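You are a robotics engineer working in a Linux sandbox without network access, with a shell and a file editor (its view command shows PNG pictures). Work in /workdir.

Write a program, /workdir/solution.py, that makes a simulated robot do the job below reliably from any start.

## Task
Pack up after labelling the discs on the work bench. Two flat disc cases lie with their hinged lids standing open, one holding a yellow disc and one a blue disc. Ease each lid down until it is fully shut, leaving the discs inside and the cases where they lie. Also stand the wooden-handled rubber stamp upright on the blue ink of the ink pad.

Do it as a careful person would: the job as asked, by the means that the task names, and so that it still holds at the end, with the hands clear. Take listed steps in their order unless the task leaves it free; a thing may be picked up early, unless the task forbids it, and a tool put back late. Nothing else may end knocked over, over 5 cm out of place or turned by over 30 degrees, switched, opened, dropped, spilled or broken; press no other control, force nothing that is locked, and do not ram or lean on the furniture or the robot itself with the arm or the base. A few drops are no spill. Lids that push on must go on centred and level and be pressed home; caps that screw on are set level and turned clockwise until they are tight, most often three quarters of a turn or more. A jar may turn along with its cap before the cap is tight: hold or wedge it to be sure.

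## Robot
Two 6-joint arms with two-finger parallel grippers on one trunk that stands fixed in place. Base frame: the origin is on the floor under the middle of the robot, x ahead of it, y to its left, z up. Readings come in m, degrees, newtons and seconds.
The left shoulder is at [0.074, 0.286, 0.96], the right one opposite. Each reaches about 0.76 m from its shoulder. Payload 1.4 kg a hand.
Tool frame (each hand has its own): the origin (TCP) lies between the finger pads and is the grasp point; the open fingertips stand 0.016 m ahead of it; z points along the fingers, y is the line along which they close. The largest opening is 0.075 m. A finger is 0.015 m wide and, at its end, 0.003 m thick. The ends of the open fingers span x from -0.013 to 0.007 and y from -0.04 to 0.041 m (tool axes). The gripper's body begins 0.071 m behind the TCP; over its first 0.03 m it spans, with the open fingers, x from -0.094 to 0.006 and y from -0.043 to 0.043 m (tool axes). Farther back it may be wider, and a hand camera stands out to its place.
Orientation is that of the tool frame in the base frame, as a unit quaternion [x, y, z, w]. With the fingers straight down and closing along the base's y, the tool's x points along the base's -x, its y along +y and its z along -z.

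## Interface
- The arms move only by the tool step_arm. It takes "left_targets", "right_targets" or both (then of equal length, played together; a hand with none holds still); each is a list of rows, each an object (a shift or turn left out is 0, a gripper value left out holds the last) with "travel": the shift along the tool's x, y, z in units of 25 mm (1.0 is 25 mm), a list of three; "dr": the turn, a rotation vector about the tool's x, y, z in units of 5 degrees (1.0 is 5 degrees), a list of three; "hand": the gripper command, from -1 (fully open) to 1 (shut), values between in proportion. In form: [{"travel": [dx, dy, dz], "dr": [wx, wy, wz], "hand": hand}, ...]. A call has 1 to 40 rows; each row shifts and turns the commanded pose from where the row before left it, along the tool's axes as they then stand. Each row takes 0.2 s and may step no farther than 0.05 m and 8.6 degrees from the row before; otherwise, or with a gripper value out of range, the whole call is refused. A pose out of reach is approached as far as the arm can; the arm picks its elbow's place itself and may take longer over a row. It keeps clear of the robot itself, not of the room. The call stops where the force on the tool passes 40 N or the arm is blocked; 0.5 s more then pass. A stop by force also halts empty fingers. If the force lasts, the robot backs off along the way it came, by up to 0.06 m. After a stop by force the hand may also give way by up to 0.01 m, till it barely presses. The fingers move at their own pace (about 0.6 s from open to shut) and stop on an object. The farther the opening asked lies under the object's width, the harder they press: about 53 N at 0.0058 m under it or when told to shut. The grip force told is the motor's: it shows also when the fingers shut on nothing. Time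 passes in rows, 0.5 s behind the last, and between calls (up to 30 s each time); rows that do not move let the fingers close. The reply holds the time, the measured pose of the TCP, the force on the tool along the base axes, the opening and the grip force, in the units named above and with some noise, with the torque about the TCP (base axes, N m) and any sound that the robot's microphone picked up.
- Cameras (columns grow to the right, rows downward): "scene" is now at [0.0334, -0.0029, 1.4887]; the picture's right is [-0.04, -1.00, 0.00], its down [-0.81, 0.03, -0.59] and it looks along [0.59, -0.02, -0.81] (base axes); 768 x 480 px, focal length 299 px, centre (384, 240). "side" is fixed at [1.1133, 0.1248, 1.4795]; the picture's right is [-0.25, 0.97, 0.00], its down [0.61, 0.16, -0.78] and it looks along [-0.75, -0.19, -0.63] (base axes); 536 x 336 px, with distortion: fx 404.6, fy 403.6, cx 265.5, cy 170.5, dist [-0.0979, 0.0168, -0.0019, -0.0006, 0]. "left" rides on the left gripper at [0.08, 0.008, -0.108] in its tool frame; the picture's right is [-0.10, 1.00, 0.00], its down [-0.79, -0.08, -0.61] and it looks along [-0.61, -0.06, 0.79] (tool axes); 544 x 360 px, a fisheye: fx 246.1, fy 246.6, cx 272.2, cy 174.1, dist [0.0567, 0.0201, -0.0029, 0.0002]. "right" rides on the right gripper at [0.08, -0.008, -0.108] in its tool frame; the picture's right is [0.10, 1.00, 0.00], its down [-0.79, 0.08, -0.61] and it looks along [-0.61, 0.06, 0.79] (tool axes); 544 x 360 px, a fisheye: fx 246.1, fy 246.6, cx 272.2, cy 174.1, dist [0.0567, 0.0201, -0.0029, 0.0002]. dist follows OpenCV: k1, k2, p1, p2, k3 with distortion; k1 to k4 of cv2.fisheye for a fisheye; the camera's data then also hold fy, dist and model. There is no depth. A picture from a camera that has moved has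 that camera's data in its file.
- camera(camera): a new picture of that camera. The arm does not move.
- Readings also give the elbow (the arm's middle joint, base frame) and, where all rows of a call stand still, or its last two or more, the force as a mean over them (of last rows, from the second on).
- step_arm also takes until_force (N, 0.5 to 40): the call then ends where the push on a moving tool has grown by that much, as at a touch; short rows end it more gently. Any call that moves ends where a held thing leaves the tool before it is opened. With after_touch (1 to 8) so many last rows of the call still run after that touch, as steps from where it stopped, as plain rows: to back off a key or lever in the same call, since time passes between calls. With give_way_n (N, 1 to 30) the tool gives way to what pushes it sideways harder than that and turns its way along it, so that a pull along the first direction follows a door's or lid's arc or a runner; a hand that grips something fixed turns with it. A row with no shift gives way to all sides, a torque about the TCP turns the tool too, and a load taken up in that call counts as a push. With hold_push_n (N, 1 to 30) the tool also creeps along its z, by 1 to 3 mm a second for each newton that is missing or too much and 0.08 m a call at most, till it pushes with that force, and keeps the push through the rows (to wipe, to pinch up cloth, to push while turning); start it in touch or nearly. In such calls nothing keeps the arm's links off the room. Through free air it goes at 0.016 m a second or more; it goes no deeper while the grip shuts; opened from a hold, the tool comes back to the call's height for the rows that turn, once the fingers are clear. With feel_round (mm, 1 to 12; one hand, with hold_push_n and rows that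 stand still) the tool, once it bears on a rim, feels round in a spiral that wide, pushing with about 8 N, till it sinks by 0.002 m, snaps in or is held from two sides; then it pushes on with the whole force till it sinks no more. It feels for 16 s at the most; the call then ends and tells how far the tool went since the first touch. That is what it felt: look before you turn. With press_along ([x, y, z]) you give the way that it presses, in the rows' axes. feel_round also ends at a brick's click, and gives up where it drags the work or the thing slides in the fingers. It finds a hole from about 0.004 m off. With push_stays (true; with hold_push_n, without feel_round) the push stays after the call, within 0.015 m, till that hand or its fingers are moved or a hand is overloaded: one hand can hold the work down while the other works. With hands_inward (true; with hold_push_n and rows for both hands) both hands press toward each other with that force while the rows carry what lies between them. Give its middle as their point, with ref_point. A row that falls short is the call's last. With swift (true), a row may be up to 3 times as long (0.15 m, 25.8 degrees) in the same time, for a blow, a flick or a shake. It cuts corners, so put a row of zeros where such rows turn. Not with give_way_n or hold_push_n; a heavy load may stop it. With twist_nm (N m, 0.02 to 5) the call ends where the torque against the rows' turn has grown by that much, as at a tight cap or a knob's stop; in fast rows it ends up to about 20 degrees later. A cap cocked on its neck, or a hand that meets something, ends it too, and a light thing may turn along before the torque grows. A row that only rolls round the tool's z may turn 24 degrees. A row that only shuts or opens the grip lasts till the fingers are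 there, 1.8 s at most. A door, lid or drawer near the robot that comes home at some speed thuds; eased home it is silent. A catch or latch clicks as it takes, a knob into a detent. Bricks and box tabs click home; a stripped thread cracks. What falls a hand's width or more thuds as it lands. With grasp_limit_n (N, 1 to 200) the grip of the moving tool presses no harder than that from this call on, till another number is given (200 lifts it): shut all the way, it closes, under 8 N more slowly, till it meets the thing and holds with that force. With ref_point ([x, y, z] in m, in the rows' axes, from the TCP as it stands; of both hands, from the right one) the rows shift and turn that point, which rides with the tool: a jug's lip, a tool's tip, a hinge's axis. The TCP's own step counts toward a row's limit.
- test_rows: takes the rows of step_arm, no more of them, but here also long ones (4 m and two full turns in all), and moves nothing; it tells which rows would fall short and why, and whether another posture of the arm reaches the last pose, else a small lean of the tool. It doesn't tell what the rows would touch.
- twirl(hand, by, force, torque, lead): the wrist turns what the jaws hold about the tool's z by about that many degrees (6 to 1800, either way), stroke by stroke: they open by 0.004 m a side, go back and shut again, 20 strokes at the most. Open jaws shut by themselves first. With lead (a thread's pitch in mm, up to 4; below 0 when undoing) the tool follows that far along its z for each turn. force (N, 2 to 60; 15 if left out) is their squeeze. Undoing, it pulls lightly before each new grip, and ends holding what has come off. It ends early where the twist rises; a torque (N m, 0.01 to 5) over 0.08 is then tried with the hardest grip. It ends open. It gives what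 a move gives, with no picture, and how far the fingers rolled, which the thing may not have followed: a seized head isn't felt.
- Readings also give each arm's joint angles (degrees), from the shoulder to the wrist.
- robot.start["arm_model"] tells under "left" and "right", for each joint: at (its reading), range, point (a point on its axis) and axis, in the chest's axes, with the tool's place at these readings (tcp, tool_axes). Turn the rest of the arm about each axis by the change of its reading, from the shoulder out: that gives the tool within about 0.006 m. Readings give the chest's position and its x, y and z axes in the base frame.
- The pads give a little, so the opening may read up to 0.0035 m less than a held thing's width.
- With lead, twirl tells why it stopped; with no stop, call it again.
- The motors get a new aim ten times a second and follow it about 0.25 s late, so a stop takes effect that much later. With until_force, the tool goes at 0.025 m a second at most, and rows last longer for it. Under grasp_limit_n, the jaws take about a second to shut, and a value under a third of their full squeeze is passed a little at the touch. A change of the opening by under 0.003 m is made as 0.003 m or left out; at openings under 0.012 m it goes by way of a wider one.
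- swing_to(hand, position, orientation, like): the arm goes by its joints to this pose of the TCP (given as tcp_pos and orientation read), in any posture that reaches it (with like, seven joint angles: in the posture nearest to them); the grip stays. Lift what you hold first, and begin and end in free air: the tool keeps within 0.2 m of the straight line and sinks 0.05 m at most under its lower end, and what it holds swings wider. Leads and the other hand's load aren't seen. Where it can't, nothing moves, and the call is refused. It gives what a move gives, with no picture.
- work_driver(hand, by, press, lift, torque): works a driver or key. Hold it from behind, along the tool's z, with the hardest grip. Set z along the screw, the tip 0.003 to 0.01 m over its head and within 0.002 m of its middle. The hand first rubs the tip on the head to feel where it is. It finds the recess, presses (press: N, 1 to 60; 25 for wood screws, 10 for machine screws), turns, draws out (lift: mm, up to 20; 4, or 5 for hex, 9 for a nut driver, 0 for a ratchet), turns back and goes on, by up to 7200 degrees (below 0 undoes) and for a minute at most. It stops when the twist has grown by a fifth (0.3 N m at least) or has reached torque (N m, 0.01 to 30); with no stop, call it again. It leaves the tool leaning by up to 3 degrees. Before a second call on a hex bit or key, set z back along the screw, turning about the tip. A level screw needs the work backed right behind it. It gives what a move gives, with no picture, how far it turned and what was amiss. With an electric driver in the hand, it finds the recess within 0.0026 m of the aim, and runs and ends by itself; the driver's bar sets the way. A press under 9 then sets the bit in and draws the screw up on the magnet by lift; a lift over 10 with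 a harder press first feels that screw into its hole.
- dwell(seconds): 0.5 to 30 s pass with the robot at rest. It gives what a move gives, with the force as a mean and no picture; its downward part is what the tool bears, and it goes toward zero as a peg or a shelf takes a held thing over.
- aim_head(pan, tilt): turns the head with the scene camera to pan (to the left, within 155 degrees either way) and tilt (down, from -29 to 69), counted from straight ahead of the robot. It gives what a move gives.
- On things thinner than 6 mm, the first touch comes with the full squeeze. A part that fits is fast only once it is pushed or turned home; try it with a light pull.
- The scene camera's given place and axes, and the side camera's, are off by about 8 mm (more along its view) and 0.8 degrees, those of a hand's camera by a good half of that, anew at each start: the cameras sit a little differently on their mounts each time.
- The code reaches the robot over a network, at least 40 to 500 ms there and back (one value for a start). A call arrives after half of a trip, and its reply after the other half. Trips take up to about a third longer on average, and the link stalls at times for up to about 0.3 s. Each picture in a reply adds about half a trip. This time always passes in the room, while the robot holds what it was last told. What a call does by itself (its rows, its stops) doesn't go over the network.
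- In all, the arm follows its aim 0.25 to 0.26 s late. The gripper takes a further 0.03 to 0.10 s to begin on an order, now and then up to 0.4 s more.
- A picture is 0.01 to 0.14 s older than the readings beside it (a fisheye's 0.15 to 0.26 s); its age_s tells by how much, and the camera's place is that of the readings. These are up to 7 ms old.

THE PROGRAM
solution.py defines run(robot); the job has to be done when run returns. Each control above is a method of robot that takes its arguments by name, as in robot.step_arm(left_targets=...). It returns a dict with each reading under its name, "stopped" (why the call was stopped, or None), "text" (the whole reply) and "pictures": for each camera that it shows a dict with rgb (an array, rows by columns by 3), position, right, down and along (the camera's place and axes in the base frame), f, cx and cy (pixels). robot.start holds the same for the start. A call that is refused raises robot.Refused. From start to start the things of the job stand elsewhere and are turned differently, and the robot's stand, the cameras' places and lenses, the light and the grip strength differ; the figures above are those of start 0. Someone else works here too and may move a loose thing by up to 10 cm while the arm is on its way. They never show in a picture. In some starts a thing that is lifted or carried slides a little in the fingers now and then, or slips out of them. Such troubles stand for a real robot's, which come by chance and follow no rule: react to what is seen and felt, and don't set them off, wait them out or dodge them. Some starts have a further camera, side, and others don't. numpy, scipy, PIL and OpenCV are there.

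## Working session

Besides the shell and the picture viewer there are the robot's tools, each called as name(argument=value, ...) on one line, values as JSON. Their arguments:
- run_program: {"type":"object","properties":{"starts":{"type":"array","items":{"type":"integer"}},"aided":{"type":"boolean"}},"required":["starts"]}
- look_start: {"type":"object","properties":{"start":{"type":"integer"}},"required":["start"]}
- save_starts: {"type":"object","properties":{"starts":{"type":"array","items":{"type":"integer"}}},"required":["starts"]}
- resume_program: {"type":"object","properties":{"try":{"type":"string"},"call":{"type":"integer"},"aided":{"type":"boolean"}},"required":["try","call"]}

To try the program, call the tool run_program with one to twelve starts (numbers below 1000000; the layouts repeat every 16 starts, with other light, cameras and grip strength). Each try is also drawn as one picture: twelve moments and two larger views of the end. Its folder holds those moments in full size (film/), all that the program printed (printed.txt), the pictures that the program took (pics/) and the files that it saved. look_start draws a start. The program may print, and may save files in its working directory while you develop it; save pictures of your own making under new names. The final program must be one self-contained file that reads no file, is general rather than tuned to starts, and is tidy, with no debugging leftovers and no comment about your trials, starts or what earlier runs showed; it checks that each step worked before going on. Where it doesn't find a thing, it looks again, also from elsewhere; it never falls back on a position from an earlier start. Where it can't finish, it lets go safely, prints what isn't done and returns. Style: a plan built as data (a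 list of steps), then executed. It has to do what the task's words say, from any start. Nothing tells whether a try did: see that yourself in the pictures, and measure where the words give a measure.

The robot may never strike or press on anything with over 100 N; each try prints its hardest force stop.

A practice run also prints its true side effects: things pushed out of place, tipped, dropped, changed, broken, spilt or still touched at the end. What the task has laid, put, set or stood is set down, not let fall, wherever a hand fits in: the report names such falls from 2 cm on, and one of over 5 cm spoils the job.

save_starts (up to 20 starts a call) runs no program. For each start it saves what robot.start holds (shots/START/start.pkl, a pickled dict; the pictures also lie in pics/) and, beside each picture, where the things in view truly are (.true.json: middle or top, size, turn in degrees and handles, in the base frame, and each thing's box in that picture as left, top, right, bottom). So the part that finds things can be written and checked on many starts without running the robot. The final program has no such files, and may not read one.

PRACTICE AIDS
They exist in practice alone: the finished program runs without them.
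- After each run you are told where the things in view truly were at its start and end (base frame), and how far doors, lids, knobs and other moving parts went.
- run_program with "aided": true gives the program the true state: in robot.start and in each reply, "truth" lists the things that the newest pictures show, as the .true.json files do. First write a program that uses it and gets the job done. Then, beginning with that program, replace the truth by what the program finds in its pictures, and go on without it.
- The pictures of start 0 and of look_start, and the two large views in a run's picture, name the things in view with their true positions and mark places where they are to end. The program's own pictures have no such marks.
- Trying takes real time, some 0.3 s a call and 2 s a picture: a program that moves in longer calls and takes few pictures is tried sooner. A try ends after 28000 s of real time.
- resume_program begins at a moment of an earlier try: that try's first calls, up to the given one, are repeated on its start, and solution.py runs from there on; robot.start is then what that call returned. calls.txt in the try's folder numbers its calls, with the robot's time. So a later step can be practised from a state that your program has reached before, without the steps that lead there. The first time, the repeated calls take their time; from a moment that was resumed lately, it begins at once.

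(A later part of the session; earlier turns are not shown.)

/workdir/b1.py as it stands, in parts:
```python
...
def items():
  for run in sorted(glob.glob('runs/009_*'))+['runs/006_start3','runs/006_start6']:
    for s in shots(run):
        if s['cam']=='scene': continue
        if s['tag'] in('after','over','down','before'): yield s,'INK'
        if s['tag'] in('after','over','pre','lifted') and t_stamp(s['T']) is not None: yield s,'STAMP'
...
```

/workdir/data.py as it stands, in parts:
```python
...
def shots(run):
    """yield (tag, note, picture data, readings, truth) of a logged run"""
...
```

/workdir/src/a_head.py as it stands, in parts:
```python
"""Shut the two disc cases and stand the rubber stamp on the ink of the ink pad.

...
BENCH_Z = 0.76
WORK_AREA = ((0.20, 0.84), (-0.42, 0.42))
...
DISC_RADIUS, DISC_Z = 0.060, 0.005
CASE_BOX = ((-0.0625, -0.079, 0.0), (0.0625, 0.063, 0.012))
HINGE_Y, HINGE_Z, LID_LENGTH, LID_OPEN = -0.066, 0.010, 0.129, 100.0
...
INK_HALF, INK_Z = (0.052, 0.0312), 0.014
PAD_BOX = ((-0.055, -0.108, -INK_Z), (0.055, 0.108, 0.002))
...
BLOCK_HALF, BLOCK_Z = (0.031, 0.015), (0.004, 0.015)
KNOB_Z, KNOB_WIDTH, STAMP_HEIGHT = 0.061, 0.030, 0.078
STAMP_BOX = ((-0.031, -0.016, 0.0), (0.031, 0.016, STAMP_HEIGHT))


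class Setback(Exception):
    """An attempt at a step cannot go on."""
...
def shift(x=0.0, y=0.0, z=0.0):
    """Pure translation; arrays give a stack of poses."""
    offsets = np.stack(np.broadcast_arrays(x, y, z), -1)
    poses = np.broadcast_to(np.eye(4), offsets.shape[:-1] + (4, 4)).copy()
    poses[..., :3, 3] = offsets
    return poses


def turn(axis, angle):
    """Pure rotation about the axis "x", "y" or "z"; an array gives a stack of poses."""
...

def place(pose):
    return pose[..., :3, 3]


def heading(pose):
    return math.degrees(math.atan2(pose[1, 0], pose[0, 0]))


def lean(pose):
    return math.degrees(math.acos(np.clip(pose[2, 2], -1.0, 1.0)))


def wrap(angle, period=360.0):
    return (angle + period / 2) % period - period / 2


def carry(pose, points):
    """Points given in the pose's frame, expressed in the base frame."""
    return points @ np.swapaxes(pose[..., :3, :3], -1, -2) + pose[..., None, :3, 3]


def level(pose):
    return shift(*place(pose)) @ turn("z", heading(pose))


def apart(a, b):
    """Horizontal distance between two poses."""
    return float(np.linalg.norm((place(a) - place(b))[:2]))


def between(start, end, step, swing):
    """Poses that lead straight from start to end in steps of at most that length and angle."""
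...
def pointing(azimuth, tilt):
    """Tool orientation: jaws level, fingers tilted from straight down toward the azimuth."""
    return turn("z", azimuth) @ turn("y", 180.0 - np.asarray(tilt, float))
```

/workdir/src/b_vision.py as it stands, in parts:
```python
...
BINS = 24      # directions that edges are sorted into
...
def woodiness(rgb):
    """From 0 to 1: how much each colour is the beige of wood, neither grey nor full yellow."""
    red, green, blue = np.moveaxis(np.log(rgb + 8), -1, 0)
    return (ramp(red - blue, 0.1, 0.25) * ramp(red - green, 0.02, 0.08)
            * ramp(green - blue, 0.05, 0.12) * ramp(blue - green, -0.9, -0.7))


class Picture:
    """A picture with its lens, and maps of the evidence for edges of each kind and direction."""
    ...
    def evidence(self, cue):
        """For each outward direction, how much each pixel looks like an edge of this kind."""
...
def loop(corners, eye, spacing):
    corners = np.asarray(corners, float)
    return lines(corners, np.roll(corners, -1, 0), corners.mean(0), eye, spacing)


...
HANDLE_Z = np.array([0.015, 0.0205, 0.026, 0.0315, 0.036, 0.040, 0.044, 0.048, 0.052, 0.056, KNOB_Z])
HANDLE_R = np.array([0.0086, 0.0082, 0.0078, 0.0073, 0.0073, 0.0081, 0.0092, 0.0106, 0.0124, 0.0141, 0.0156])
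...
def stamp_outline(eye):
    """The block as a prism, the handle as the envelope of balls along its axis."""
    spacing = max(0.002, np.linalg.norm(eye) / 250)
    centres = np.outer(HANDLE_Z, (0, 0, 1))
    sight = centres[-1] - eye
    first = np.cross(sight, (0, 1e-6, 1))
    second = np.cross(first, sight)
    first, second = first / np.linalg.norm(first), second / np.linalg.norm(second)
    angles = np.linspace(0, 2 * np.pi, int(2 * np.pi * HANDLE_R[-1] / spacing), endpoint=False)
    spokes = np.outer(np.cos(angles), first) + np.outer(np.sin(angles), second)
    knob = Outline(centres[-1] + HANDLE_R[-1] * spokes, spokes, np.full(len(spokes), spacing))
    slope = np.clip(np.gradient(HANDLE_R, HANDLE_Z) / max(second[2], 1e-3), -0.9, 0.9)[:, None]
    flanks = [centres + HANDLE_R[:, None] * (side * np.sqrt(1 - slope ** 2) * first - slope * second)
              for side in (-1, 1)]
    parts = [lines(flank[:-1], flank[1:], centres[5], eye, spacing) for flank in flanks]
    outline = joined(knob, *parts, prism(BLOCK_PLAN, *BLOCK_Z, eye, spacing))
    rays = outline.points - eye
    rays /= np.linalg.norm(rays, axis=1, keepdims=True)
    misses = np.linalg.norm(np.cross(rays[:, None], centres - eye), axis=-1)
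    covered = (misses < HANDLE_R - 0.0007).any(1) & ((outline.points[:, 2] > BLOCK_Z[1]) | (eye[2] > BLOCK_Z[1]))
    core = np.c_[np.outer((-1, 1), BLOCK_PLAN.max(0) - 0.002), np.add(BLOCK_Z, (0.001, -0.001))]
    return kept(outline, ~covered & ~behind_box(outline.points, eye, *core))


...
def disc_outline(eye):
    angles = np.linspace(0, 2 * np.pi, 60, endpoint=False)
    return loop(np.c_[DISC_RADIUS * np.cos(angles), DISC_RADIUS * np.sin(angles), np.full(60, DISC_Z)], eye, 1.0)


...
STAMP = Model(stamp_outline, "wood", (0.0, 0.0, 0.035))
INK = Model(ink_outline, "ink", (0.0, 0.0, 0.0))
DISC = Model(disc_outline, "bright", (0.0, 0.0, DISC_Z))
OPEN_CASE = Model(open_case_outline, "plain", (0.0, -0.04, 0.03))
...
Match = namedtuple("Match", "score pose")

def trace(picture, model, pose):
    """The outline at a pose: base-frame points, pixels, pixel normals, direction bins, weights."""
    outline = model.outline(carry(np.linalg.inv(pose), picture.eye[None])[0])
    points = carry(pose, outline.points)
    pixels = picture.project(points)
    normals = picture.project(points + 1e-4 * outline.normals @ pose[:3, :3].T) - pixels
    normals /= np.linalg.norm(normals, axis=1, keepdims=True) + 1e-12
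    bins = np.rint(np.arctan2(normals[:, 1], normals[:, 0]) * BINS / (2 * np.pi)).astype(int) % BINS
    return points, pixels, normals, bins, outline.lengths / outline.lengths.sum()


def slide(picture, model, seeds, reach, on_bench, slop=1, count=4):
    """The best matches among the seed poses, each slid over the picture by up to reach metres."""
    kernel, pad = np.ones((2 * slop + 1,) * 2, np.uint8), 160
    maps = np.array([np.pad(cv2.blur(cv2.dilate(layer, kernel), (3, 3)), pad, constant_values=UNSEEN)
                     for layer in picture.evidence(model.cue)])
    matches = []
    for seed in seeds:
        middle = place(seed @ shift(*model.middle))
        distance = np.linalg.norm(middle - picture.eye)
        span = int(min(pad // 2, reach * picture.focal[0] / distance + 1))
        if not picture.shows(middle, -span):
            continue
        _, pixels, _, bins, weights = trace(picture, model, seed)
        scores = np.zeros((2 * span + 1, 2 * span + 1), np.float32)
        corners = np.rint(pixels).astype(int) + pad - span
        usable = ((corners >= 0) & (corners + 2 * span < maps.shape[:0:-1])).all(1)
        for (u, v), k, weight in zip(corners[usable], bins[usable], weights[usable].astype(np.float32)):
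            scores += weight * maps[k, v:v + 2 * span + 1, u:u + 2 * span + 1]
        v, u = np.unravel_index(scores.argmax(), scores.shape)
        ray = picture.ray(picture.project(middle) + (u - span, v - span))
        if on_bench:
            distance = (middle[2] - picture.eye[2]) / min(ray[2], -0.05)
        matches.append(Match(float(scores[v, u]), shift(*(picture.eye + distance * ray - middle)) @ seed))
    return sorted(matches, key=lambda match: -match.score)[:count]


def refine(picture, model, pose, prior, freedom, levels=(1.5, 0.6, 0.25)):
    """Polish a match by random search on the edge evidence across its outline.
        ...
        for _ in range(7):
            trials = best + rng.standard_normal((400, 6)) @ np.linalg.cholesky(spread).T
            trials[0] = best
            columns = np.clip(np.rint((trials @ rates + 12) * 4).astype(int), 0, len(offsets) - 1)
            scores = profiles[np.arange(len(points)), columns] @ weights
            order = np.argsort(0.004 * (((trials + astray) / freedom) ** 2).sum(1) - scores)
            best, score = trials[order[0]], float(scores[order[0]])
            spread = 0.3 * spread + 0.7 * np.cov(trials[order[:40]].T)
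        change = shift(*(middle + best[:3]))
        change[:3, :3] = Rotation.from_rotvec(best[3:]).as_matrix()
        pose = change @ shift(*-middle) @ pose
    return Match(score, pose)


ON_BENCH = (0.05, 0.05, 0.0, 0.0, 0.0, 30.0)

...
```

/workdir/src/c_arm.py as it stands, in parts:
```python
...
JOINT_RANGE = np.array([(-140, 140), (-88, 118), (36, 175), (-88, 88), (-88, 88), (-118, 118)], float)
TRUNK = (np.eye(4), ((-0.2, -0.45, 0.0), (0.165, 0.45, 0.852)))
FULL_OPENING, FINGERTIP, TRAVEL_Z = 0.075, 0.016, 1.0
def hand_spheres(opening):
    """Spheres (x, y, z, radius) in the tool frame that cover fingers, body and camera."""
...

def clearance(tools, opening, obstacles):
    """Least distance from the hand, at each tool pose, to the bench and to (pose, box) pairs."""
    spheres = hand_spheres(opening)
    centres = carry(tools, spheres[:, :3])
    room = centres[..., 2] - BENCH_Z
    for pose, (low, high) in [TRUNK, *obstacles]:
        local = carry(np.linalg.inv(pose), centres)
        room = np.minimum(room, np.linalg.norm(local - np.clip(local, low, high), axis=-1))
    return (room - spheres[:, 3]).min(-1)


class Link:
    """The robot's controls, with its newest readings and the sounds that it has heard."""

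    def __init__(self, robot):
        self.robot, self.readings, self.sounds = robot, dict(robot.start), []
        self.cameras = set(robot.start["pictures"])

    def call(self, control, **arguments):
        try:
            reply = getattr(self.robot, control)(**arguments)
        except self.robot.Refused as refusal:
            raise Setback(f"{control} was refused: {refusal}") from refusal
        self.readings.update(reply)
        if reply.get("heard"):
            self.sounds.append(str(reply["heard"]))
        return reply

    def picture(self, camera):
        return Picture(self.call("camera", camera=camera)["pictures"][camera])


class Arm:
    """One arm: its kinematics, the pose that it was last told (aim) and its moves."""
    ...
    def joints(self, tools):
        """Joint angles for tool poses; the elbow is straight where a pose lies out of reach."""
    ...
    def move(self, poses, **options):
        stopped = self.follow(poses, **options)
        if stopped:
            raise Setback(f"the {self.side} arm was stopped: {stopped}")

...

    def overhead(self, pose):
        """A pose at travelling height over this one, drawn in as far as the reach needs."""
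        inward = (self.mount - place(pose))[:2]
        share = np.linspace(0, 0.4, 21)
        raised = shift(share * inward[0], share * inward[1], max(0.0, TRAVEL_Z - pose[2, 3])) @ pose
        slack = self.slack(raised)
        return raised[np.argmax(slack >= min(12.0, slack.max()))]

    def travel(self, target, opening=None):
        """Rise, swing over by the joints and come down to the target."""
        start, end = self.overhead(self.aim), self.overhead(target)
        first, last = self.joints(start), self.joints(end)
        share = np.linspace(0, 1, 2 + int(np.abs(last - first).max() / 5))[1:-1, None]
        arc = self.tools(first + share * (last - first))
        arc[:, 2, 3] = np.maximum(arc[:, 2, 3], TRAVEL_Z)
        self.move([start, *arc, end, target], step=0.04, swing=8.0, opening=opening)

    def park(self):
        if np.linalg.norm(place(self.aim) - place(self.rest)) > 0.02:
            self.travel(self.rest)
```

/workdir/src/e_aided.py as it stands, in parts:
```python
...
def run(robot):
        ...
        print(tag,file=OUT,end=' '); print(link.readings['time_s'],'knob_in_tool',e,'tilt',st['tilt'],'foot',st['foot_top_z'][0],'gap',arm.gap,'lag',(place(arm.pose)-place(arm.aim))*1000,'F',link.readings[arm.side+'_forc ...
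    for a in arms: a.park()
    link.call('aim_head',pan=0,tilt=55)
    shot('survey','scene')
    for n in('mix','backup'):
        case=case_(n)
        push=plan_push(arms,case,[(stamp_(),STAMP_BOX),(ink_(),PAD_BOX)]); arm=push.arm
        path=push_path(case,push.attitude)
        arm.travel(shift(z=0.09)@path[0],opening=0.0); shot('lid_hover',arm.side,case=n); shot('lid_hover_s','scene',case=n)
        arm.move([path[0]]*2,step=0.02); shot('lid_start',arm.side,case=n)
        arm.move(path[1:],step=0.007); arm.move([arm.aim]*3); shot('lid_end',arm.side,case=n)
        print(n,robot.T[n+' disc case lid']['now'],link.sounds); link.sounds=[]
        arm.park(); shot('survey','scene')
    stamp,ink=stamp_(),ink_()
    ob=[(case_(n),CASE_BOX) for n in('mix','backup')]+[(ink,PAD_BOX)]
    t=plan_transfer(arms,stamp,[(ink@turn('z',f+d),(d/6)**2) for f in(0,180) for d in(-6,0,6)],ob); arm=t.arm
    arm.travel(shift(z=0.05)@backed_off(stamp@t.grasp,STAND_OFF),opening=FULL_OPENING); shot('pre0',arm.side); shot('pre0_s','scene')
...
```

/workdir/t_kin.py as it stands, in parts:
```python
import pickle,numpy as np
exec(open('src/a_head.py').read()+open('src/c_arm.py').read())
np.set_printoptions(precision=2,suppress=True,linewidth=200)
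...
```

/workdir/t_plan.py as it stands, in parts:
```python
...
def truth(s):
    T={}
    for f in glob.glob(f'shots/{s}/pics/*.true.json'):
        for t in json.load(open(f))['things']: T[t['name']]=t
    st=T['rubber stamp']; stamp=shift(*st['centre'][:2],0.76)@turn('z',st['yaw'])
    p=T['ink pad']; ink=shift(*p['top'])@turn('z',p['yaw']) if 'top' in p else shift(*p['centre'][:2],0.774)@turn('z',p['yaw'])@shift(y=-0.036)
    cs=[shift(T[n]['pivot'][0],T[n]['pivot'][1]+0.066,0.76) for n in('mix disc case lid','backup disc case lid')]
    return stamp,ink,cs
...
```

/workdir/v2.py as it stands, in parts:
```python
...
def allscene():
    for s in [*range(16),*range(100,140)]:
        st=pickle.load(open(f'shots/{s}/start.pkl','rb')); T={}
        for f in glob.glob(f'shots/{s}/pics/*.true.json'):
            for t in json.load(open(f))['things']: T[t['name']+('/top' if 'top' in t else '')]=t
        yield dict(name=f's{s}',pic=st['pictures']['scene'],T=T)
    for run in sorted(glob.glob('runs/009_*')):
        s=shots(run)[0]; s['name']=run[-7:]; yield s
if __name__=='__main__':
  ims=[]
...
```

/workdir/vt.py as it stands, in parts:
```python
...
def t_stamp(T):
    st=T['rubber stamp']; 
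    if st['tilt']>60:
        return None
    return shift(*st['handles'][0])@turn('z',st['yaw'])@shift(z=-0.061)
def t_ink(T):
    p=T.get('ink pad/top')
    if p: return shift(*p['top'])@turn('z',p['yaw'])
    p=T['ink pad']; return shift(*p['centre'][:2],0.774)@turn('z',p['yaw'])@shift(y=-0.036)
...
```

```bash
cd /workdir && python3 - <<'E'
p='src/b_vision.py'; s=open(p).read()
a=s.index('ON_BENCH = (')
s=s[:a]+'''def ranked(matches):
    return sorted(matches, key=lambda match: -match.score)


def search_level(picture, model, seeds, reach, count):
    """Matches near the seed poses for a thing that keeps their height and lean."""
    return ranked(refine(picture, model, match.pose, match.pose, (0.05, 0.05, 0.0, 0.0, 0.0, 30.0))
                  for match in slide(picture, model, seeds, reach, True, count=count))


def search_bench(picture, model, attitudes, cell, count):
    """Matches anywhere in the work area for a thing resting in one of these attitudes."""
    (x0, x1), (y0, y1) = WORK_AREA
    seeds = [shift(x, y, BENCH_Z) @ attitude for x in np.arange(x0 + cell / 2, x1, cell)
             for y in np.arange(y0 + cell / 2, y1, cell) for attitude in attitudes]
    return search_level(picture, model, seeds, 0.55 * cell, count)


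def search_near(picture, model, expected, reach, turns=(0,), axis=(0, 0, 1), tilt=4.0):
    """The best match, free in all six ways, around where a hand camera should see the thing.

    The thing is also tried turned by each of the turns about the axis.
    """
    middle = place(expected @ shift(*model.middle))
    sight = (middle - picture.eye) / np.linalg.norm(middle - picture.eye)
    seeds = [shift(*depth * sight) @ spun(middle, np.multiply(axis, angle)) @ expected
             for depth in np.linspace(-reach, reach, 1 + 2 * round(reach / 0.012)) for angle in turns]
    freedom = np.r_[(reach,) * 3, (tilt, tilt, 6.0) + np.abs(axis) * max(turns)]
    matches = [refine(picture, model, match.pose, expected, freedom, (2.5, 1.4, 0.6, 0.25))
               for match in slide(picture, model, seeds, reach, False, slop=2, count=6)]
    return max(matches, key=lambda match: match.score, default=Match(0.0, expected))


# ---------------------------------------------------------------- finding the things from afar

def stamp_distance(points):
    """Signed distance from the stamp to points in its frame."""
    beyond = np.abs(points - (0, 0, BLOCK_Z[1] / 2)) - (*BLOCK_HALF, BLOCK_Z[1] / 2)
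    block = np.linalg.norm(np.maximum(beyond, 0), axis=-1) + np.minimum(beyond.max(-1), 0)
    radius = np.linalg.norm(points[..., :2], axis=-1, keepdims=True)
    return np.minimum(block, (np.hypot(radius, points[..., 2:] - HANDLE_Z) - HANDLE_R).min(-1))


def shading_likeness(picture, pose):
    """Correlation of the picture with the shades that light from above gives the stamp."""
    size, inverse = 31, np.linalg.inv(pose)
    sight = place(pose @ shift(*STAMP.middle)) - picture.eye
    frame = np.linalg.svd(sight[None])[2][1:]
    rays = sight + np.stack(np.meshgrid(*[np.linspace(-0.05, 0.05, size)] * 2), -1).reshape(-1, 2) @ frame
    rays /= np.linalg.norm(rays, axis=1, keepdims=True)
    floor = (lowest(pose) - picture.eye[2]) / np.minimum(rays[:, 2:], -0.05)
    depth = np.full_like(floor, np.linalg.norm(sight) - 0.06)
    for _ in range(16):
        depth = np.minimum(depth + stamp_distance(carry(inverse, picture.eye + depth * rays))[:, None], floor)
    points = picture.eye + depth * rays
    sky = 0.7 * (circle(6) + (0, 0, 1))
    light = sum(np.clip(stamp_distance(carry(inverse, points[:, None] + step * sky)) / step, -0.3, 0.7).mean(1)
                for step in (0.01, 0.03))
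    distance, colours = stamp_distance(carry(inverse, points)), picture.colours(points)
    on_stamp, shades = distance < 0.001, np.log(colours.sum(1) + 20)
    shades = np.clip(shades - np.median(shades[on_stamp]), -0.5, 0.5)
    bare = cv2.erode(np.where(on_stamp, 1.0, woodiness(colours)).reshape(size, size), np.ones((5, 5))).ravel()
    spread = np.cov(light, shades, aweights=np.where(on_stamp, 1.0, bare * (distance < 0.04)) + 1e-6)
    return spread[0, 1] / math.sqrt(spread[0, 0] * spread[1, 1] + 1e-12), woodiness(colours[on_stamp]).mean()


def as_stamp(picture, match):
    """The match scored anew: wood on wood shows faint edges, so its shading counts as well,
    and so does having edges on all sides."""
    _, pixels, _, bins, weights = trace(picture, STAMP, match.pose)
    u, v = np.clip(np.rint(pixels), 0, (picture.width - 1, picture.height - 1)).astype(int).T
    edges, sectors = picture.evidence(STAMP.cue)[bins, v, u], bins * 6 // BINS
    by_sector = np.bincount(sectors, edges * weights, 6) / (np.bincount(sectors, weights, 6) + 1e-9)
    likeness, wooden = shading_likeness(picture, match.pose)
    return Match((match.score + likeness + np.sort(by_sector)[:3].mean()) * wooden, match.pose)


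def stamp_matches(picture):
    """Candidates for the stamp, standing or, if none is convincing, also lying."""
    standing = turn("z", np.arange(0.0, 180.0, 12.0))
    matches = [as_stamp(picture, match) for match in search_bench(picture, STAMP, standing, 0.1, 30)]
    if max((match.score for match in matches), default=0.0) < 1.2:
        for lying in (turn("x", 90.0), turn("y", 107.0)):
            lying = shift(z=-lowest(lying)) @ lying
            attitudes = turn("z", np.arange(0.0, 360.0, 12.0)) @ lying
            matches += [as_stamp(picture, match) for match in search_bench(picture, STAMP, attitudes, 0.1, 30)]
    return ranked(matches)


def find_stamp(picture):
    return next((match.pose for match in stamp_matches(picture) if match.score > 1.0), None)


def find_ink(picture):
    attitudes = shift(z=INK_Z) @ turn("z", np.arange(0.0, 180.0, 8.0))
    for match in search_bench(picture, INK, attitudes, 0.12, 8):
        red, green, blue = np.median(picture.colours(carry(match.pose, circle(24) * (0.045, 0.025, 0))), 0)
        if match.score > 0.42 and blue > 1.25 * green and green - red < blue - green:
            return match.pose
    return None


def find_open_case(picture, colour):
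    """The case whose disc of that colour lies open to view."""
    for disc in search_bench(picture, DISC, [np.eye(4)], 0.08, 12):
        red, _, blue = np.median(picture.colours(carry(disc.pose, circle(24) * 0.045)), 0)
        if disc.score > 0.55 and colour == ("yellow" if red > blue else "blue"):
            seeds = disc.pose @ turn("z", np.arange(0.0, 360.0, 6.0))
            return search_level(picture, OPEN_CASE, seeds, 0.003, 5)[0].pose
    return None


def find_stamp_on_ink(picture):
    """The pose of a stamp that stands on or by the ink, in the ink's frame."""
    ink = find_ink(picture)
    if ink is None:
        return None
    seeds = ink @ turn("z", np.arange(0.0, 180.0, 10.0))
    matches = ranked(as_stamp(picture, match) for match in search_level(picture, STAMP, seeds, 0.04, 8))
    return next((np.linalg.inv(ink) @ match.pose for match in matches if match.score > 0.8), None)

'''
s=s.replace("    return sorted(matches, key=lambda match: -match.score)[:count]","    return ranked(matches)[:count]")
# move ranked next to Match
r='''def ranked(matches):
    return sorted(matches, key=lambda match: -match.score)


'''
s=s.replace(r,'').replace('def trace(picture',r+'def trace(picture')
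s=s.replace('''        change = shift(*(middle + best[:3]))
        change[:3, :3] = Rotation.from_rotvec(best[3:]).as_matrix()
        pose = change @ shift(*-middle) @ pose
''','''        pose = shift(*best[:3]) @ spun(middle, np.degrees(best[3:])) @ pose
''')
s=s.replace('''    angles = np.linspace(0, 2 * np.pi, 60, endpoint=False)
    return loop(np.c_[DISC_RADIUS * np.cos(angles), DISC_RADIUS * np.sin(angles), np.full(60, DISC_Z)], eye, 1.0)''','''    return loop(circle(60) * DISC_RADIUS + (0, 0, DISC_Z), eye, 1.0)''')
s=s.replace('''    angles = np.linspace(0, 2 * np.pi, int(2 * np.pi * HANDLE_R[-1] / spacing), endpoint=False)
    spokes = np.outer(np.cos(angles), first) + np.outer(np.sin(angles), second)
''','''    spokes = circle(int(2 * np.pi * HANDLE_R[-1] / spacing))[:, :2] @ (first, second)
''')
open(p,'w').write(s)
p='src/a_head.py'; s=open(p).read()
s=s.replace('''def place(pose):''','''def spun(point, twist):
    """Rotation about a point by a rotation vector."""
    pose = shift(*point)
    pose[:3, :3] = Rotation.from_rotvec(twist, degrees=True).as_matrix()
    return pose @ shift(*-np.asarray(point))


def circle(count):
    """Points spread evenly round the level unit circle."""
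    angles = np.linspace(0, 2 * np.pi, count, endpoint=False)
    return np.c_[np.cos(angles), np.sin(angles), np.zeros(count)]


def place(pose):''')
s=s.replace('''def level(pose):''','''def lowest(stamp):
    """Height of the stamp's lowest point."""
    return carry(stamp, STAMP_HULL)[..., 2].min(-1)


def level(pose):''')
s=s.replace('''STAMP_BOX = ((-0.031, -0.016, 0.0), (0.031, 0.016, STAMP_HEIGHT))
''','''STAMP_BOX = ((-0.031, -0.016, 0.0), (0.031, 0.016, STAMP_HEIGHT))
STAMP_HULL = np.array([(x * half_x, y * half_y, z) for x in (-1, 1) for y in (-1, 1) for half_x, half_y, z in
                       ((*BLOCK_HALF, 0.0), (*BLOCK_HALF, BLOCK_Z[1]), (0.015, 0.015, KNOB_Z))])
''')
open(p,'w').write(s)
E
cat > v17.py <<'E'
from v2 import *
from multiprocessing import Pool
def more():
    for run in sorted(glob.glob('runs/009_*'))+['runs/006_start3','runs/006_start6']:
        for i,s in enumerate(shots(run)):
            if s['cam']=='scene' and s['tag'] in('survey','final','lost','over_s','lid_hover_s'): s['name']=run[-7:]+' '+s['tag']; yield s
def f(s):
    pic=Picture(s['pic']); T=s['T']; o=s['name']; tag=s.get('tag')
    ms=search_bench(pic,INK,shift(z=INK_Z)@turn('z',np.arange(0,180,8.)),0.12,40); ti=t_ink(T)
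    tr=[m for m in ms if apart(m.pose,ti)<0.035]; fa=[m for m in ms if apart(m.pose,ti)>0.05]
    col=lambda m:np.median(pic.colours(carry(m.pose,circle(24)*(0.045,0.025,0))),0).astype(int).tolist()
    k=find_ink(pic)
    o+=' ink %s %s F %s -> %s'%('%.2f'%tr[0].score if tr else None,col(tr[0]) if tr else '',('%.2f'%fa[0].score,col(fa[0])) if fa else '',None if k is None else round(1000*apart(k,ti)))
    if tag in('final','lost'):
        r=find_stamp_on_ink(pic); ts=t_stamp(T)
        seeds=k@turn("z",np.arange(0.0,180.0,10.0)); sc=ranked(as_stamp(pic,m) for m in search_level(pic,STAMP,seeds,0.04,8))[0].score
        o+=' ON %.2f %s %s true %s'%(sc,None if r is None else 1000*place(r),None if r is None else round(wrap(heading(r),180)),None if ts is None else (1000*place(np.linalg.inv(ti)@ts),round(wrap(heading(ts)-heading(ti),180))))
        m=stamp_matches(pic); o+=' any %.2f lean %.0f %s'%(m[0].score,lean(m[0].pose),1000*(place(m[0].pose@shift(z=.061))-T['rubber stamp']['handles'][0]))
    if tag=='lid_hover_s': o=s['name']+' '+str([find_open_case(pic,c) is not None for c in('yellow','blue')])
    if tag=='survey': o+=' '+str([find_open_case(pic,c) is not None for c in('yellow','blue')])
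    return o
if __name__=='__main__':
    cv2.setNumThreads(1)
    R=Pool(2).map(f,list(more())); 
    for t in('survey','hover','over_s','final','lost'): print('\n'.join([r.replace('array','') for r in R if t in r and (t=='hover' or 'hover' not in r)][:14]))
E
time OMP_NUM_THREADS=1 python3 v17.py
```

```text
_start1 survey ink 0.87 [57, 84, 159] F ('0.38', [161, 213, 253]) -> 11 [True, True]
_start1 survey ink 0.87 [56, 82, 156] F ('0.40', [156, 207, 249]) -> 11 [False, True]
_start1 survey ink 0.86 [55, 82, 157] F ('0.29', [170, 138, 101]) -> 11 [False, False]
start10 survey ink 0.84 [41, 65, 133] F ('0.35', [164, 207, 238]) -> 4 [True, True]
start10 survey ink 0.83 [38, 61, 123] F ('0.38', [160, 195, 230]) -> 4 [False, True]
start10 survey ink 0.84 [38, 62, 125] F ('0.36', [135, 95, 71]) -> 4 [False, False]
start12 survey ink 0.81 [38, 58, 112] F ('0.43', [87, 133, 182]) -> 12 [True, True]
start12 survey ink 0.80 [38, 59, 114] F ('0.43', [88, 135, 184]) -> 12 [False, True]
start12 survey ink 0.81 [39, 60, 115] F ('0.35', [108, 100, 138]) -> 12 [False, False]
_start2 survey ink 0.83 [77, 115, 212] F ('0.27', [197, 250, 254]) -> 7 [True, True]
_start2 survey ink 0.83 [75, 114, 210] F ('0.27', [197, 249, 255]) -> 7 [False, True]
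_start2 survey ink 0.83 [76, 113, 209] F ('0.29', [208, 249, 255]) -> 7 [False, False]
_start3 survey ink 0.84 [45, 71, 140] F ('0.30', [181, 219, 245]) -> 16 [True, True]
_start3 survey ink 0.84 [44, 70, 142] F ('0.33', [95, 111, 135]) -> 16 [False, True]
_start1 lid_hover_s [True, True]
_start1 lid_hover_s [False, True]
start10 lid_hover_s [True, True]
start10 lid_hover_s [False, True]
start12 lid_hover_s [True, True]
start12 lid_hover_s [False, True]
_start2 lid_hover_s [True, True]
_start2 lid_hover_s [False, True]
_start3 lid_hover_s [True, True]
_start3 lid_hover_s [False, True]
_start4 lid_hover_s [True, True]
_start4 lid_hover_s [False, True]
_start5 lid_hover_s [True, True]
_start5 lid_hover_s [False, True]
_start1 over_s ink 0.67 [45, 63, 108] F ('0.31', [171, 132, 106]) -> 11
start10 over_s ink 0.55 [27, 43, 83] F ('0.36', [132, 100, 75]) -> 3
start12 over_s ink 0.51 [27, 39, 73] F ('0.34', [99, 86, 115]) -> 11
_start3 over_s ink 0.59 [38, 57, 108] F ('0.36', [156, 211, 251]) -> 15
_start4 over_s ink 0.78 [36, 57, 118] F ('0.51', [106, 129, 154]) -> 10
_start5 over_s ink 0.57 [34, 47, 82] F ('0.35', [122, 103, 106]) -> 1
_start7 over_s ink 0.52 [39, 55, 96] F ('0.35', [129, 92, 77]) -> 13
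_start6 over_s ink 0.53 [30, 41, 71] F ('0.35', [137, 109, 124]) -> 11
_start1 final ink 0.71 [43, 62, 113] F ('0.30', [169, 132, 108]) -> 12 ON 1.46 [4.2 2.4 0. ] 0 true (([0.9, 1.1, 0. ]), -1) any 1.42 lean 0 [  7.5 -10.4 -14. ]
start10 final ink 0.65 [30, 46, 79] F ('0.36', [137, 97, 67]) -> 3 ON 1.47 [ 2.6 -3.5 -0. ] -2 true (([-1.7,  2.7,  0. ]), -1) any 1.52 lean 0 [  8.5  -1.8 -14. ]
start12 final ink 0.55 [32, 48, 80] F ('0.35', [109, 95, 138]) -> 12 ON 1.29 [-1.9 -7.3  0. ] -2 true (([-5.1, -5.2,  0. ]), 0) any 1.29 lean 0 [ 28.8  -2.3 -14. ]
_start3 final ink 0.61 [36, 56, 109] F ('0.36', [152, 199, 239]) -> 15 ON 1.32 [-2.6 -6.5 -0. ] -1 true (([3.1, 2.9, 0. ]), -2) any 1.42 lean 0 [ 29.3   4.7 -14. ]
_start5 final ink 0.57 [33, 46, 78] F ('0.34', [114, 87, 82]) -> 1 ON 1.43 [ 5.2 -3.4  0. ] -1 true (([-4.7,  2. ,  0. ]), 0) any 1.43 lean 0 [ 15.4  -2.2 -14. ]
_start7 final ink 0.54 [43, 62, 114] F ('0.33', [164, 122, 87]) -> 15 ON 1.15 [  0.5 -10.2  -0. ] 4 true (([-0.4,  6. ,  0. ]), 2) any 1.19 lean 0 [  2.3   0.4 -14. ]
_start6 final ink 0.66 [26, 35, 63] F ('0.35', [141, 114, 129]) -> 13 ON 1.29 [-8.2  1.6 -0. ] -4 true (([-10.3,   3.9,   0. ]), -2) any 1.31 lean 0 [ 11.    8.5 -14. ]
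_start4 lost ink 0.83 [38, 60, 124] F ('0.50', [107, 130, 154]) -> 11 ON 0.70 None None true None any 1.61 lean 90 [ 7.5 -3.7 -1. ]
real	1m29.876s
user	2m36.878s
sys	0m10.504s
```

```bash
cd /workdir && sed -i 's/blue > 1.25 \* green and green - red < blue - green/blue > 1.4 * max(red, green)/' src/b_vision.py && python3 - <<'E'
p='src/c_arm.py'; s=open(p).read()
a=s.index('    def overhead(self')
s=s[:a]+'''    def overhead(self, pose):
        """Joint angles at travelling height over the pose, drawn in as far as the reach needs."""
        yaw = math.radians(self.joints(pose)[0])
        outward = np.array(sorted(np.arange(-0.25, 0.08, 0.01), key=abs))
        raised = shift(outward * math.cos(yaw), outward * math.sin(yaw), max(0.0, TRAVEL_Z - pose[2, 3])) @ pose
        slack = self.slack(raised)
        return np.clip(self.joints(raised[np.argmax(slack > min(12.0, slack.max() - 0.1))]), *JOINT_RANGE.T)

    def travel(self, target, opening=None):
        """Rise, swing over by the joints and come down to the target."""
        first, last = self.overhead(self.aim), self.overhead(target)
        arc = self.tools(np.linspace(first, last, 2 + int(np.abs(last - first).max() / 5)))
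        arc[1:-1, 2, 3] = np.maximum(arc[1:-1, 2, 3], TRAVEL_Z)
        self.move([*arc, target], step=0.04, swing=8.0, opening=opening)

    def park(self):
        if np.linalg.norm(place(self.aim) - place(self.rest)) > 0.02:
            self.travel(self.rest)

'''
s=s.replace('self.cameras = set(robot.start["pictures"])','self.cameras = set(robot.start.get("pictures", ()))')
open(p,'w').write(s)
E
cat > src/d_plan.py <<'E'

# ---------------------------------------------------------------- choosing the moves

PUSH_RADIUS, PUSH_END = 0.095, 13.0
CARRY_HEIGHT, STAND_OFF = 0.032, 0.075

Push = namedtuple("Push", "arm attitude")
Transfer = namedtuple("Transfer", "arm grasp target cost")


def push_path(case, attitude):
    """Tool poses that take the shut fingertips from behind the lid along its arc."""
    angles = np.radians(np.linspace(90, PUSH_END, 12))
    y = HINGE_Y + np.r_[-0.07, PUSH_RADIUS * np.cos(angles)]
    z = HINGE_Z + np.r_[PUSH_RADIUS, PUSH_RADIUS * np.sin(angles)]
    tips = place(case @ shift(0, y, z))
    return shift(*tips.T) @ attitude[..., None, :, :] @ shift(z=-FINGERTIP)


def plan_push(arms, case, obstacles):
    """The arm and tool attitude that follow the lid's arc with most room to spare."""
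    azimuth, tilt = (grid.ravel() for grid in np.meshgrid(np.arange(-180, 180, 5), np.arange(15, 61, 5)))
    attitudes = pointing(azimuth, tilt)
    paths = push_path(case, attitudes)
    lean_in = attitudes[:, :3, 2] @ case[:3, 1]
    room = clearance(paths, 0.0, obstacles).min(-1)
    options = []
    for arm in arms:
        slack = arm.slack(np.concatenate([shift(z=0.06) @ paths[:, :1], paths], 1)).min(-1)
        cost = (np.maximum(0, 16 - slack) / 8 + np.maximum(0, 0.025 - room) / 0.008
                + np.abs(lean_in - 0.25) * 3 + tilt / 60)
        cost[(slack < 3) | (room < 0.008) | (lean_in < -0.1)] = np.inf
        options.append((cost.min(), Push(arm, attitudes[cost.argmin()])))
    cost, push = min(options, key=lambda option: option[0])
    if not np.isfinite(cost):
        raise Setback("no hand can follow the lid's arc")
    return push


def backed_off(tool, distance):
    """The tool drawn back along its fingers, and raised a little."""
    return shift(z=0.3 * distance) @ tool @ shift(z=-distance)


def carried(stamp):
    """The stamp at carrying height: over the flat things, yet with no long way to fall."""
    return shift(z=BENCH_Z + CARRY_HEIGHT - lowest(stamp)) @ stamp


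def carry_path(start, end, step, swing):
    """Poses of the stamp at carrying height, its knob going straight from start to end."""
    knob = shift(z=KNOB_Z)
    return carried(np.concatenate([[start], between(start @ knob, end @ knob, step, swing) @ np.linalg.inv(knob)]))


def knob_grasps():
    """Tool poses in the stamp's frame that pinch the knob across, with a cost for each.

    Deep pinches from the side are best; shallow ones serve where the stamp lies on the bench.
    """
    around, tilt, depth = (grid.ravel() for grid in np.meshgrid(
        np.arange(0, 360, 5), np.arange(-66, 67, 3), (0.003, -0.006)))
    return (shift(z=KNOB_Z) @ pointing(around, tilt) @ shift(0.003, 0.0, depth),
            ((tilt - 45) / 30) ** 2 + 4.0 * (depth < 0))


def strain(arm, tools, opening, obstacles):
    """Cost of each series of tool poses: joints near their limits, the hand near other things."""
    cost = np.full(len(tools), np.inf)
    slack = arm.slack(tools).min(-1)
    within = slack > 3
    room = clearance(tools[within], opening, obstacles).min(-1)
    cost[within] = np.where(room < 0.004, np.inf, (np.maximum(0, 25 - slack[within]) / 12) ** 2
                            + (np.maximum(0, 0.025 - room) / 0.01) ** 2)
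    return cost


def handling_strain(arm, stamp, grasps, obstacles):
    """Cost of taking or leaving the stamp at this pose with each grasp."""
    tools = stamp @ grasps
    return strain(arm, np.stack([tools, backed_off(tools, STAND_OFF), shift(z=0.01) @ carried(stamp) @ grasps], 1),
                  FULL_OPENING, obstacles)


def delivery_strain(arm, stamp, target, grasps, obstacles):
    """Cost of carrying the stamp to the target and leaving it there, with each grasp."""
    cost = handling_strain(arm, target, grasps, obstacles)
    able = np.isfinite(cost)
    way = carry_path(stamp, target, 0.06, 20.0) @ grasps[able, None]
    cost[able] += 0.25 * strain(arm, way, KNOB_WIDTH, obstacles)
    return cost


def plan_transfer(arms, stamp, targets, obstacles):
    """The easiest way, if any, to take the stamp to one of the (pose, cost) targets."""
    grasps, preference = knob_grasps()
    options = []
    for arm in arms:
        taking = preference + handling_strain(arm, stamp, grasps, obstacles)
        able = np.isfinite(taking)
        for target, extra in targets if able.any() else ():
            cost = taking[able] + extra + delivery_strain(arm, stamp, target, grasps[able], obstacles)
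            if np.isfinite(cost.min()):
                options.append(Transfer(arm, grasps[able][cost.argmin()], target, float(cost.min())))
    return min(options, key=lambda option: option.cost, default=None)


def ink_targets(ink):
    """Poses that put the whole sole on the ink, with a cost for being askew."""
    return [(ink @ turn("z", flip + skew), (skew / 6) ** 2) for flip in (0, 180) for skew in (0, -6, 6, -12, 12)]


def free_spots(stamp, obstacles, count):
    """Bare places on the bench before the robot, nearest to the stamp first."""
    spots = np.array([(x, y, BENCH_Z) for x in np.arange(0.36, 0.57, 0.05) for y in np.arange(-0.15, 0.16, 0.05)])
    spots = spots[distance_to(spots, obstacles) > 0.055]
    return spots[np.argsort(np.linalg.norm(spots - place(stamp), axis=1))][:count]


def plan_stamp_move(arms, stamp, ink, obstacles):
    """A transfer onto the ink or, where that is too hard, to a spot that makes it easier."""
    options = [plan_transfer(arms, stamp, ink_targets(ink), obstacles)]
    if options[0] is None or options[0].cost > 12:
        spots = [shift(*spot) @ turn("z", angle) for spot in free_spots(stamp, obstacles, 3)
                 for angle in range(0, 180, 30)]
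        onward = [(spot, plan_transfer(arms, spot, ink_targets(ink), obstacles)) for spot in spots]
        stages = [(spot @ turn("z", flip), transfer.cost + 5) for spot, transfer in onward if transfer
                  for flip in (0, 180)]
        options.append(plan_transfer(arms, stamp, stages, obstacles))
    if not any(options):
        raise Setback("no hand can take the stamp to the ink")
    return min(filter(None, options), key=lambda option: option.cost)

E
python3 - <<'E'
p='/workdir/src/c_arm.py'; s=open(p).read()
a=s.index('def clearance('); b=s.index('class Link')
s=s[:a]+'''def distance_to(points, obstacles):
    """Distance from each point to the nearest of the (pose, box) obstacles."""
    distance = np.full(points.shape[:-1], np.inf)
    for pose, (low, high) in obstacles:
        local = (points - place(pose)) @ pose[:3, :3]
        distance = np.minimum(distance, np.linalg.norm(local - np.clip(local, low, high), axis=-1))
    return distance


def clearance(tools, opening, obstacles):
    """Least distance from the hand, at each tool pose, to the bench, the trunk and the obstacles."""
    spheres = hand_spheres(opening)
    centres = carry(tools, spheres[:, :3])
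    room = np.minimum(centres[..., 2] - BENCH_Z, distance_to(centres, [TRUNK, *obstacles]))
    return (room - spheres[:, 3]).min(-1)


'''+s[b:]
open(p,'w').write(s)
E
cat > t_plan2.py <<'E'
from t_plan import *
from multiprocessing import Pool
def setup(s):
    r=R(); r.start=pickle.load(open(f'shots/{s}/start.pkl','rb')); l=Link(r); arms=[Arm(l,x) for x in('left','right')]
    stamp,ink,cs=truth(s); return arms,stamp,ink,[(c,CASE_BOX) for c in cs]+[(ink,PAD_BOX)]
def f(s):
    arms,stamp,ink,ob=setup(s); t0=time.time()
    t=plan_stamp_move(arms,stamp,ink,ob); a,b=stamp@t.grasp,t.target@t.grasp
    kit=place(np.linalg.inv(t.grasp)@shift(z=KNOB_Z))
    way=carry_path(stamp,t.target,0.02,5)@t.grasp
    return f'{s} {t.arm.side[0]} cost {t.cost:.1f} direct {apart(t.target,ink)<0.01} tilt {np.degrees(np.arctan2(-t.grasp[2,0],-t.grasp[2,2])):.0f} z {1000*kit[2]:.0f} d {wrap(heading(t.target)-heading(ink),180):.0f} {t.arm.joints(a)} {t.arm.joints(b)} {1000*clearance(np.array([a,b]),0.075,ob)} way {t.arm.slack(way).min():.0f} {time.time()-t0:.1f}s'
if __name__=='__main__': print('\n'.join(Pool(2).map(f,range(16))))
E
OMP_NUM_THREADS=1 python3 t_plan2.py
```

```text
0 r cost 0.0 direct True tilt 45 z -3 d 0 [ 44.  12. 144. -21.  -4.   4.] [ 9. 50. 76.  9.  7. -7.] [31. 44.] way 34 0.2s
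1 r cost 0.0 direct True tilt 45 z -3 d 0 [ 33.  36. 105.   2. -26.  30.] [ 26.  54.  68.  22. -28.  32.] [46. 44.] way 30 0.2s
2 r cost 8.6 direct True tilt 63 z -3 d 6 [ 27.  40. 103.  40.  63. -93.] [ 25.  73.  44.   2. -21.  11.] [13. 27.] way 7 0.2s
3 l cost 0.0 direct True tilt 45 z -3 d 0 [-28.   7. 150. -16. -23.  26.] [-27.  55.  66.  19. -22.  24.] [46. 44.] way 28 0.2s
4 r cost 0.7 direct True tilt 60 z -3 d 0 [ 40.  38. 107.  -1.  52. -48.] [23. 65. 58. -3. -6.  3.] [21. 25.] way 21 0.2s
5 r cost 0.3 direct True tilt 57 z -3 d 0 [ 51.  33. 121. -28. -21.  14.] [19. 63. 59.  1.  2. -1.] [28. 30.] way 22 0.2s
6 r cost 4.7 direct True tilt 63 z -3 d 0 [ 48.  28. 126.   5. -61.  66.] [19. 72. 45. -1. -0.  0.] [13. 27.] way 9 0.1s
7 l cost 0.1 direct True tilt 54 z -3 d 0 [-34.  34. 116. -24. -10.   8.] [-23.  59.  64.   3.  -8.   6.] [36. 38.] way 27 0.1s
8 l cost 0.0 direct True tilt 45 z -3 d 0 [-42.  44.  88.  16. -34.  42.] [-32.  55.  66.  24. -30.  36.] [30. 44.] way 28 0.4s
9 r cost 0.2 direct True tilt 57 z -3 d 0 [ 34.  29. 128. -28.  29. -22.] [21. 63. 59.  0.  1. -1.] [28. 40.] way 22 0.2s
10 l cost 0.0 direct True tilt 45 z -3 d 0 [-25.  26. 117.  29. -44.  78.] [-28.  55.  64.  27. -32.  39.] [46. 44.] way 26 0.3s
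11 r cost 0.3 direct True tilt 57 z -3 d 0 [ 35.  27. 122.  18.  56. -74.] [ 27.  61.  61.   7. -32.  24.] [28. 42.] way 22 0.2s
12 l cost 0.9 direct True tilt 60 z -3 d 0 [-51.  39. 103.  24.  59. -74.] [-23.  65.  57.  -2.  -0.   0.] [21. 25.] way 20 0.1s
13 r cost 0.0 direct True tilt 51 z -3 d 0 [ 24.  28. 116.  21.  50. -72.] [27. 58. 65.  7. -9.  7.] [43. 45.] way 27 0.2s
14 r cost 0.0 direct True tilt 45 z -3 d 0 [ 46.  35. 104.  12. -36.  46.] [ 32.  54.  66.  33. -37.  49.] [39. 44.] way 28 0.3s
15 r cost 0.0 direct True tilt 48 z -3 d 0 [ 27.  28. 115.  26.  47. -76.] [ 28.  58.  63.  12. -13.  12.] [46. 44.] way 25 0.2s
```

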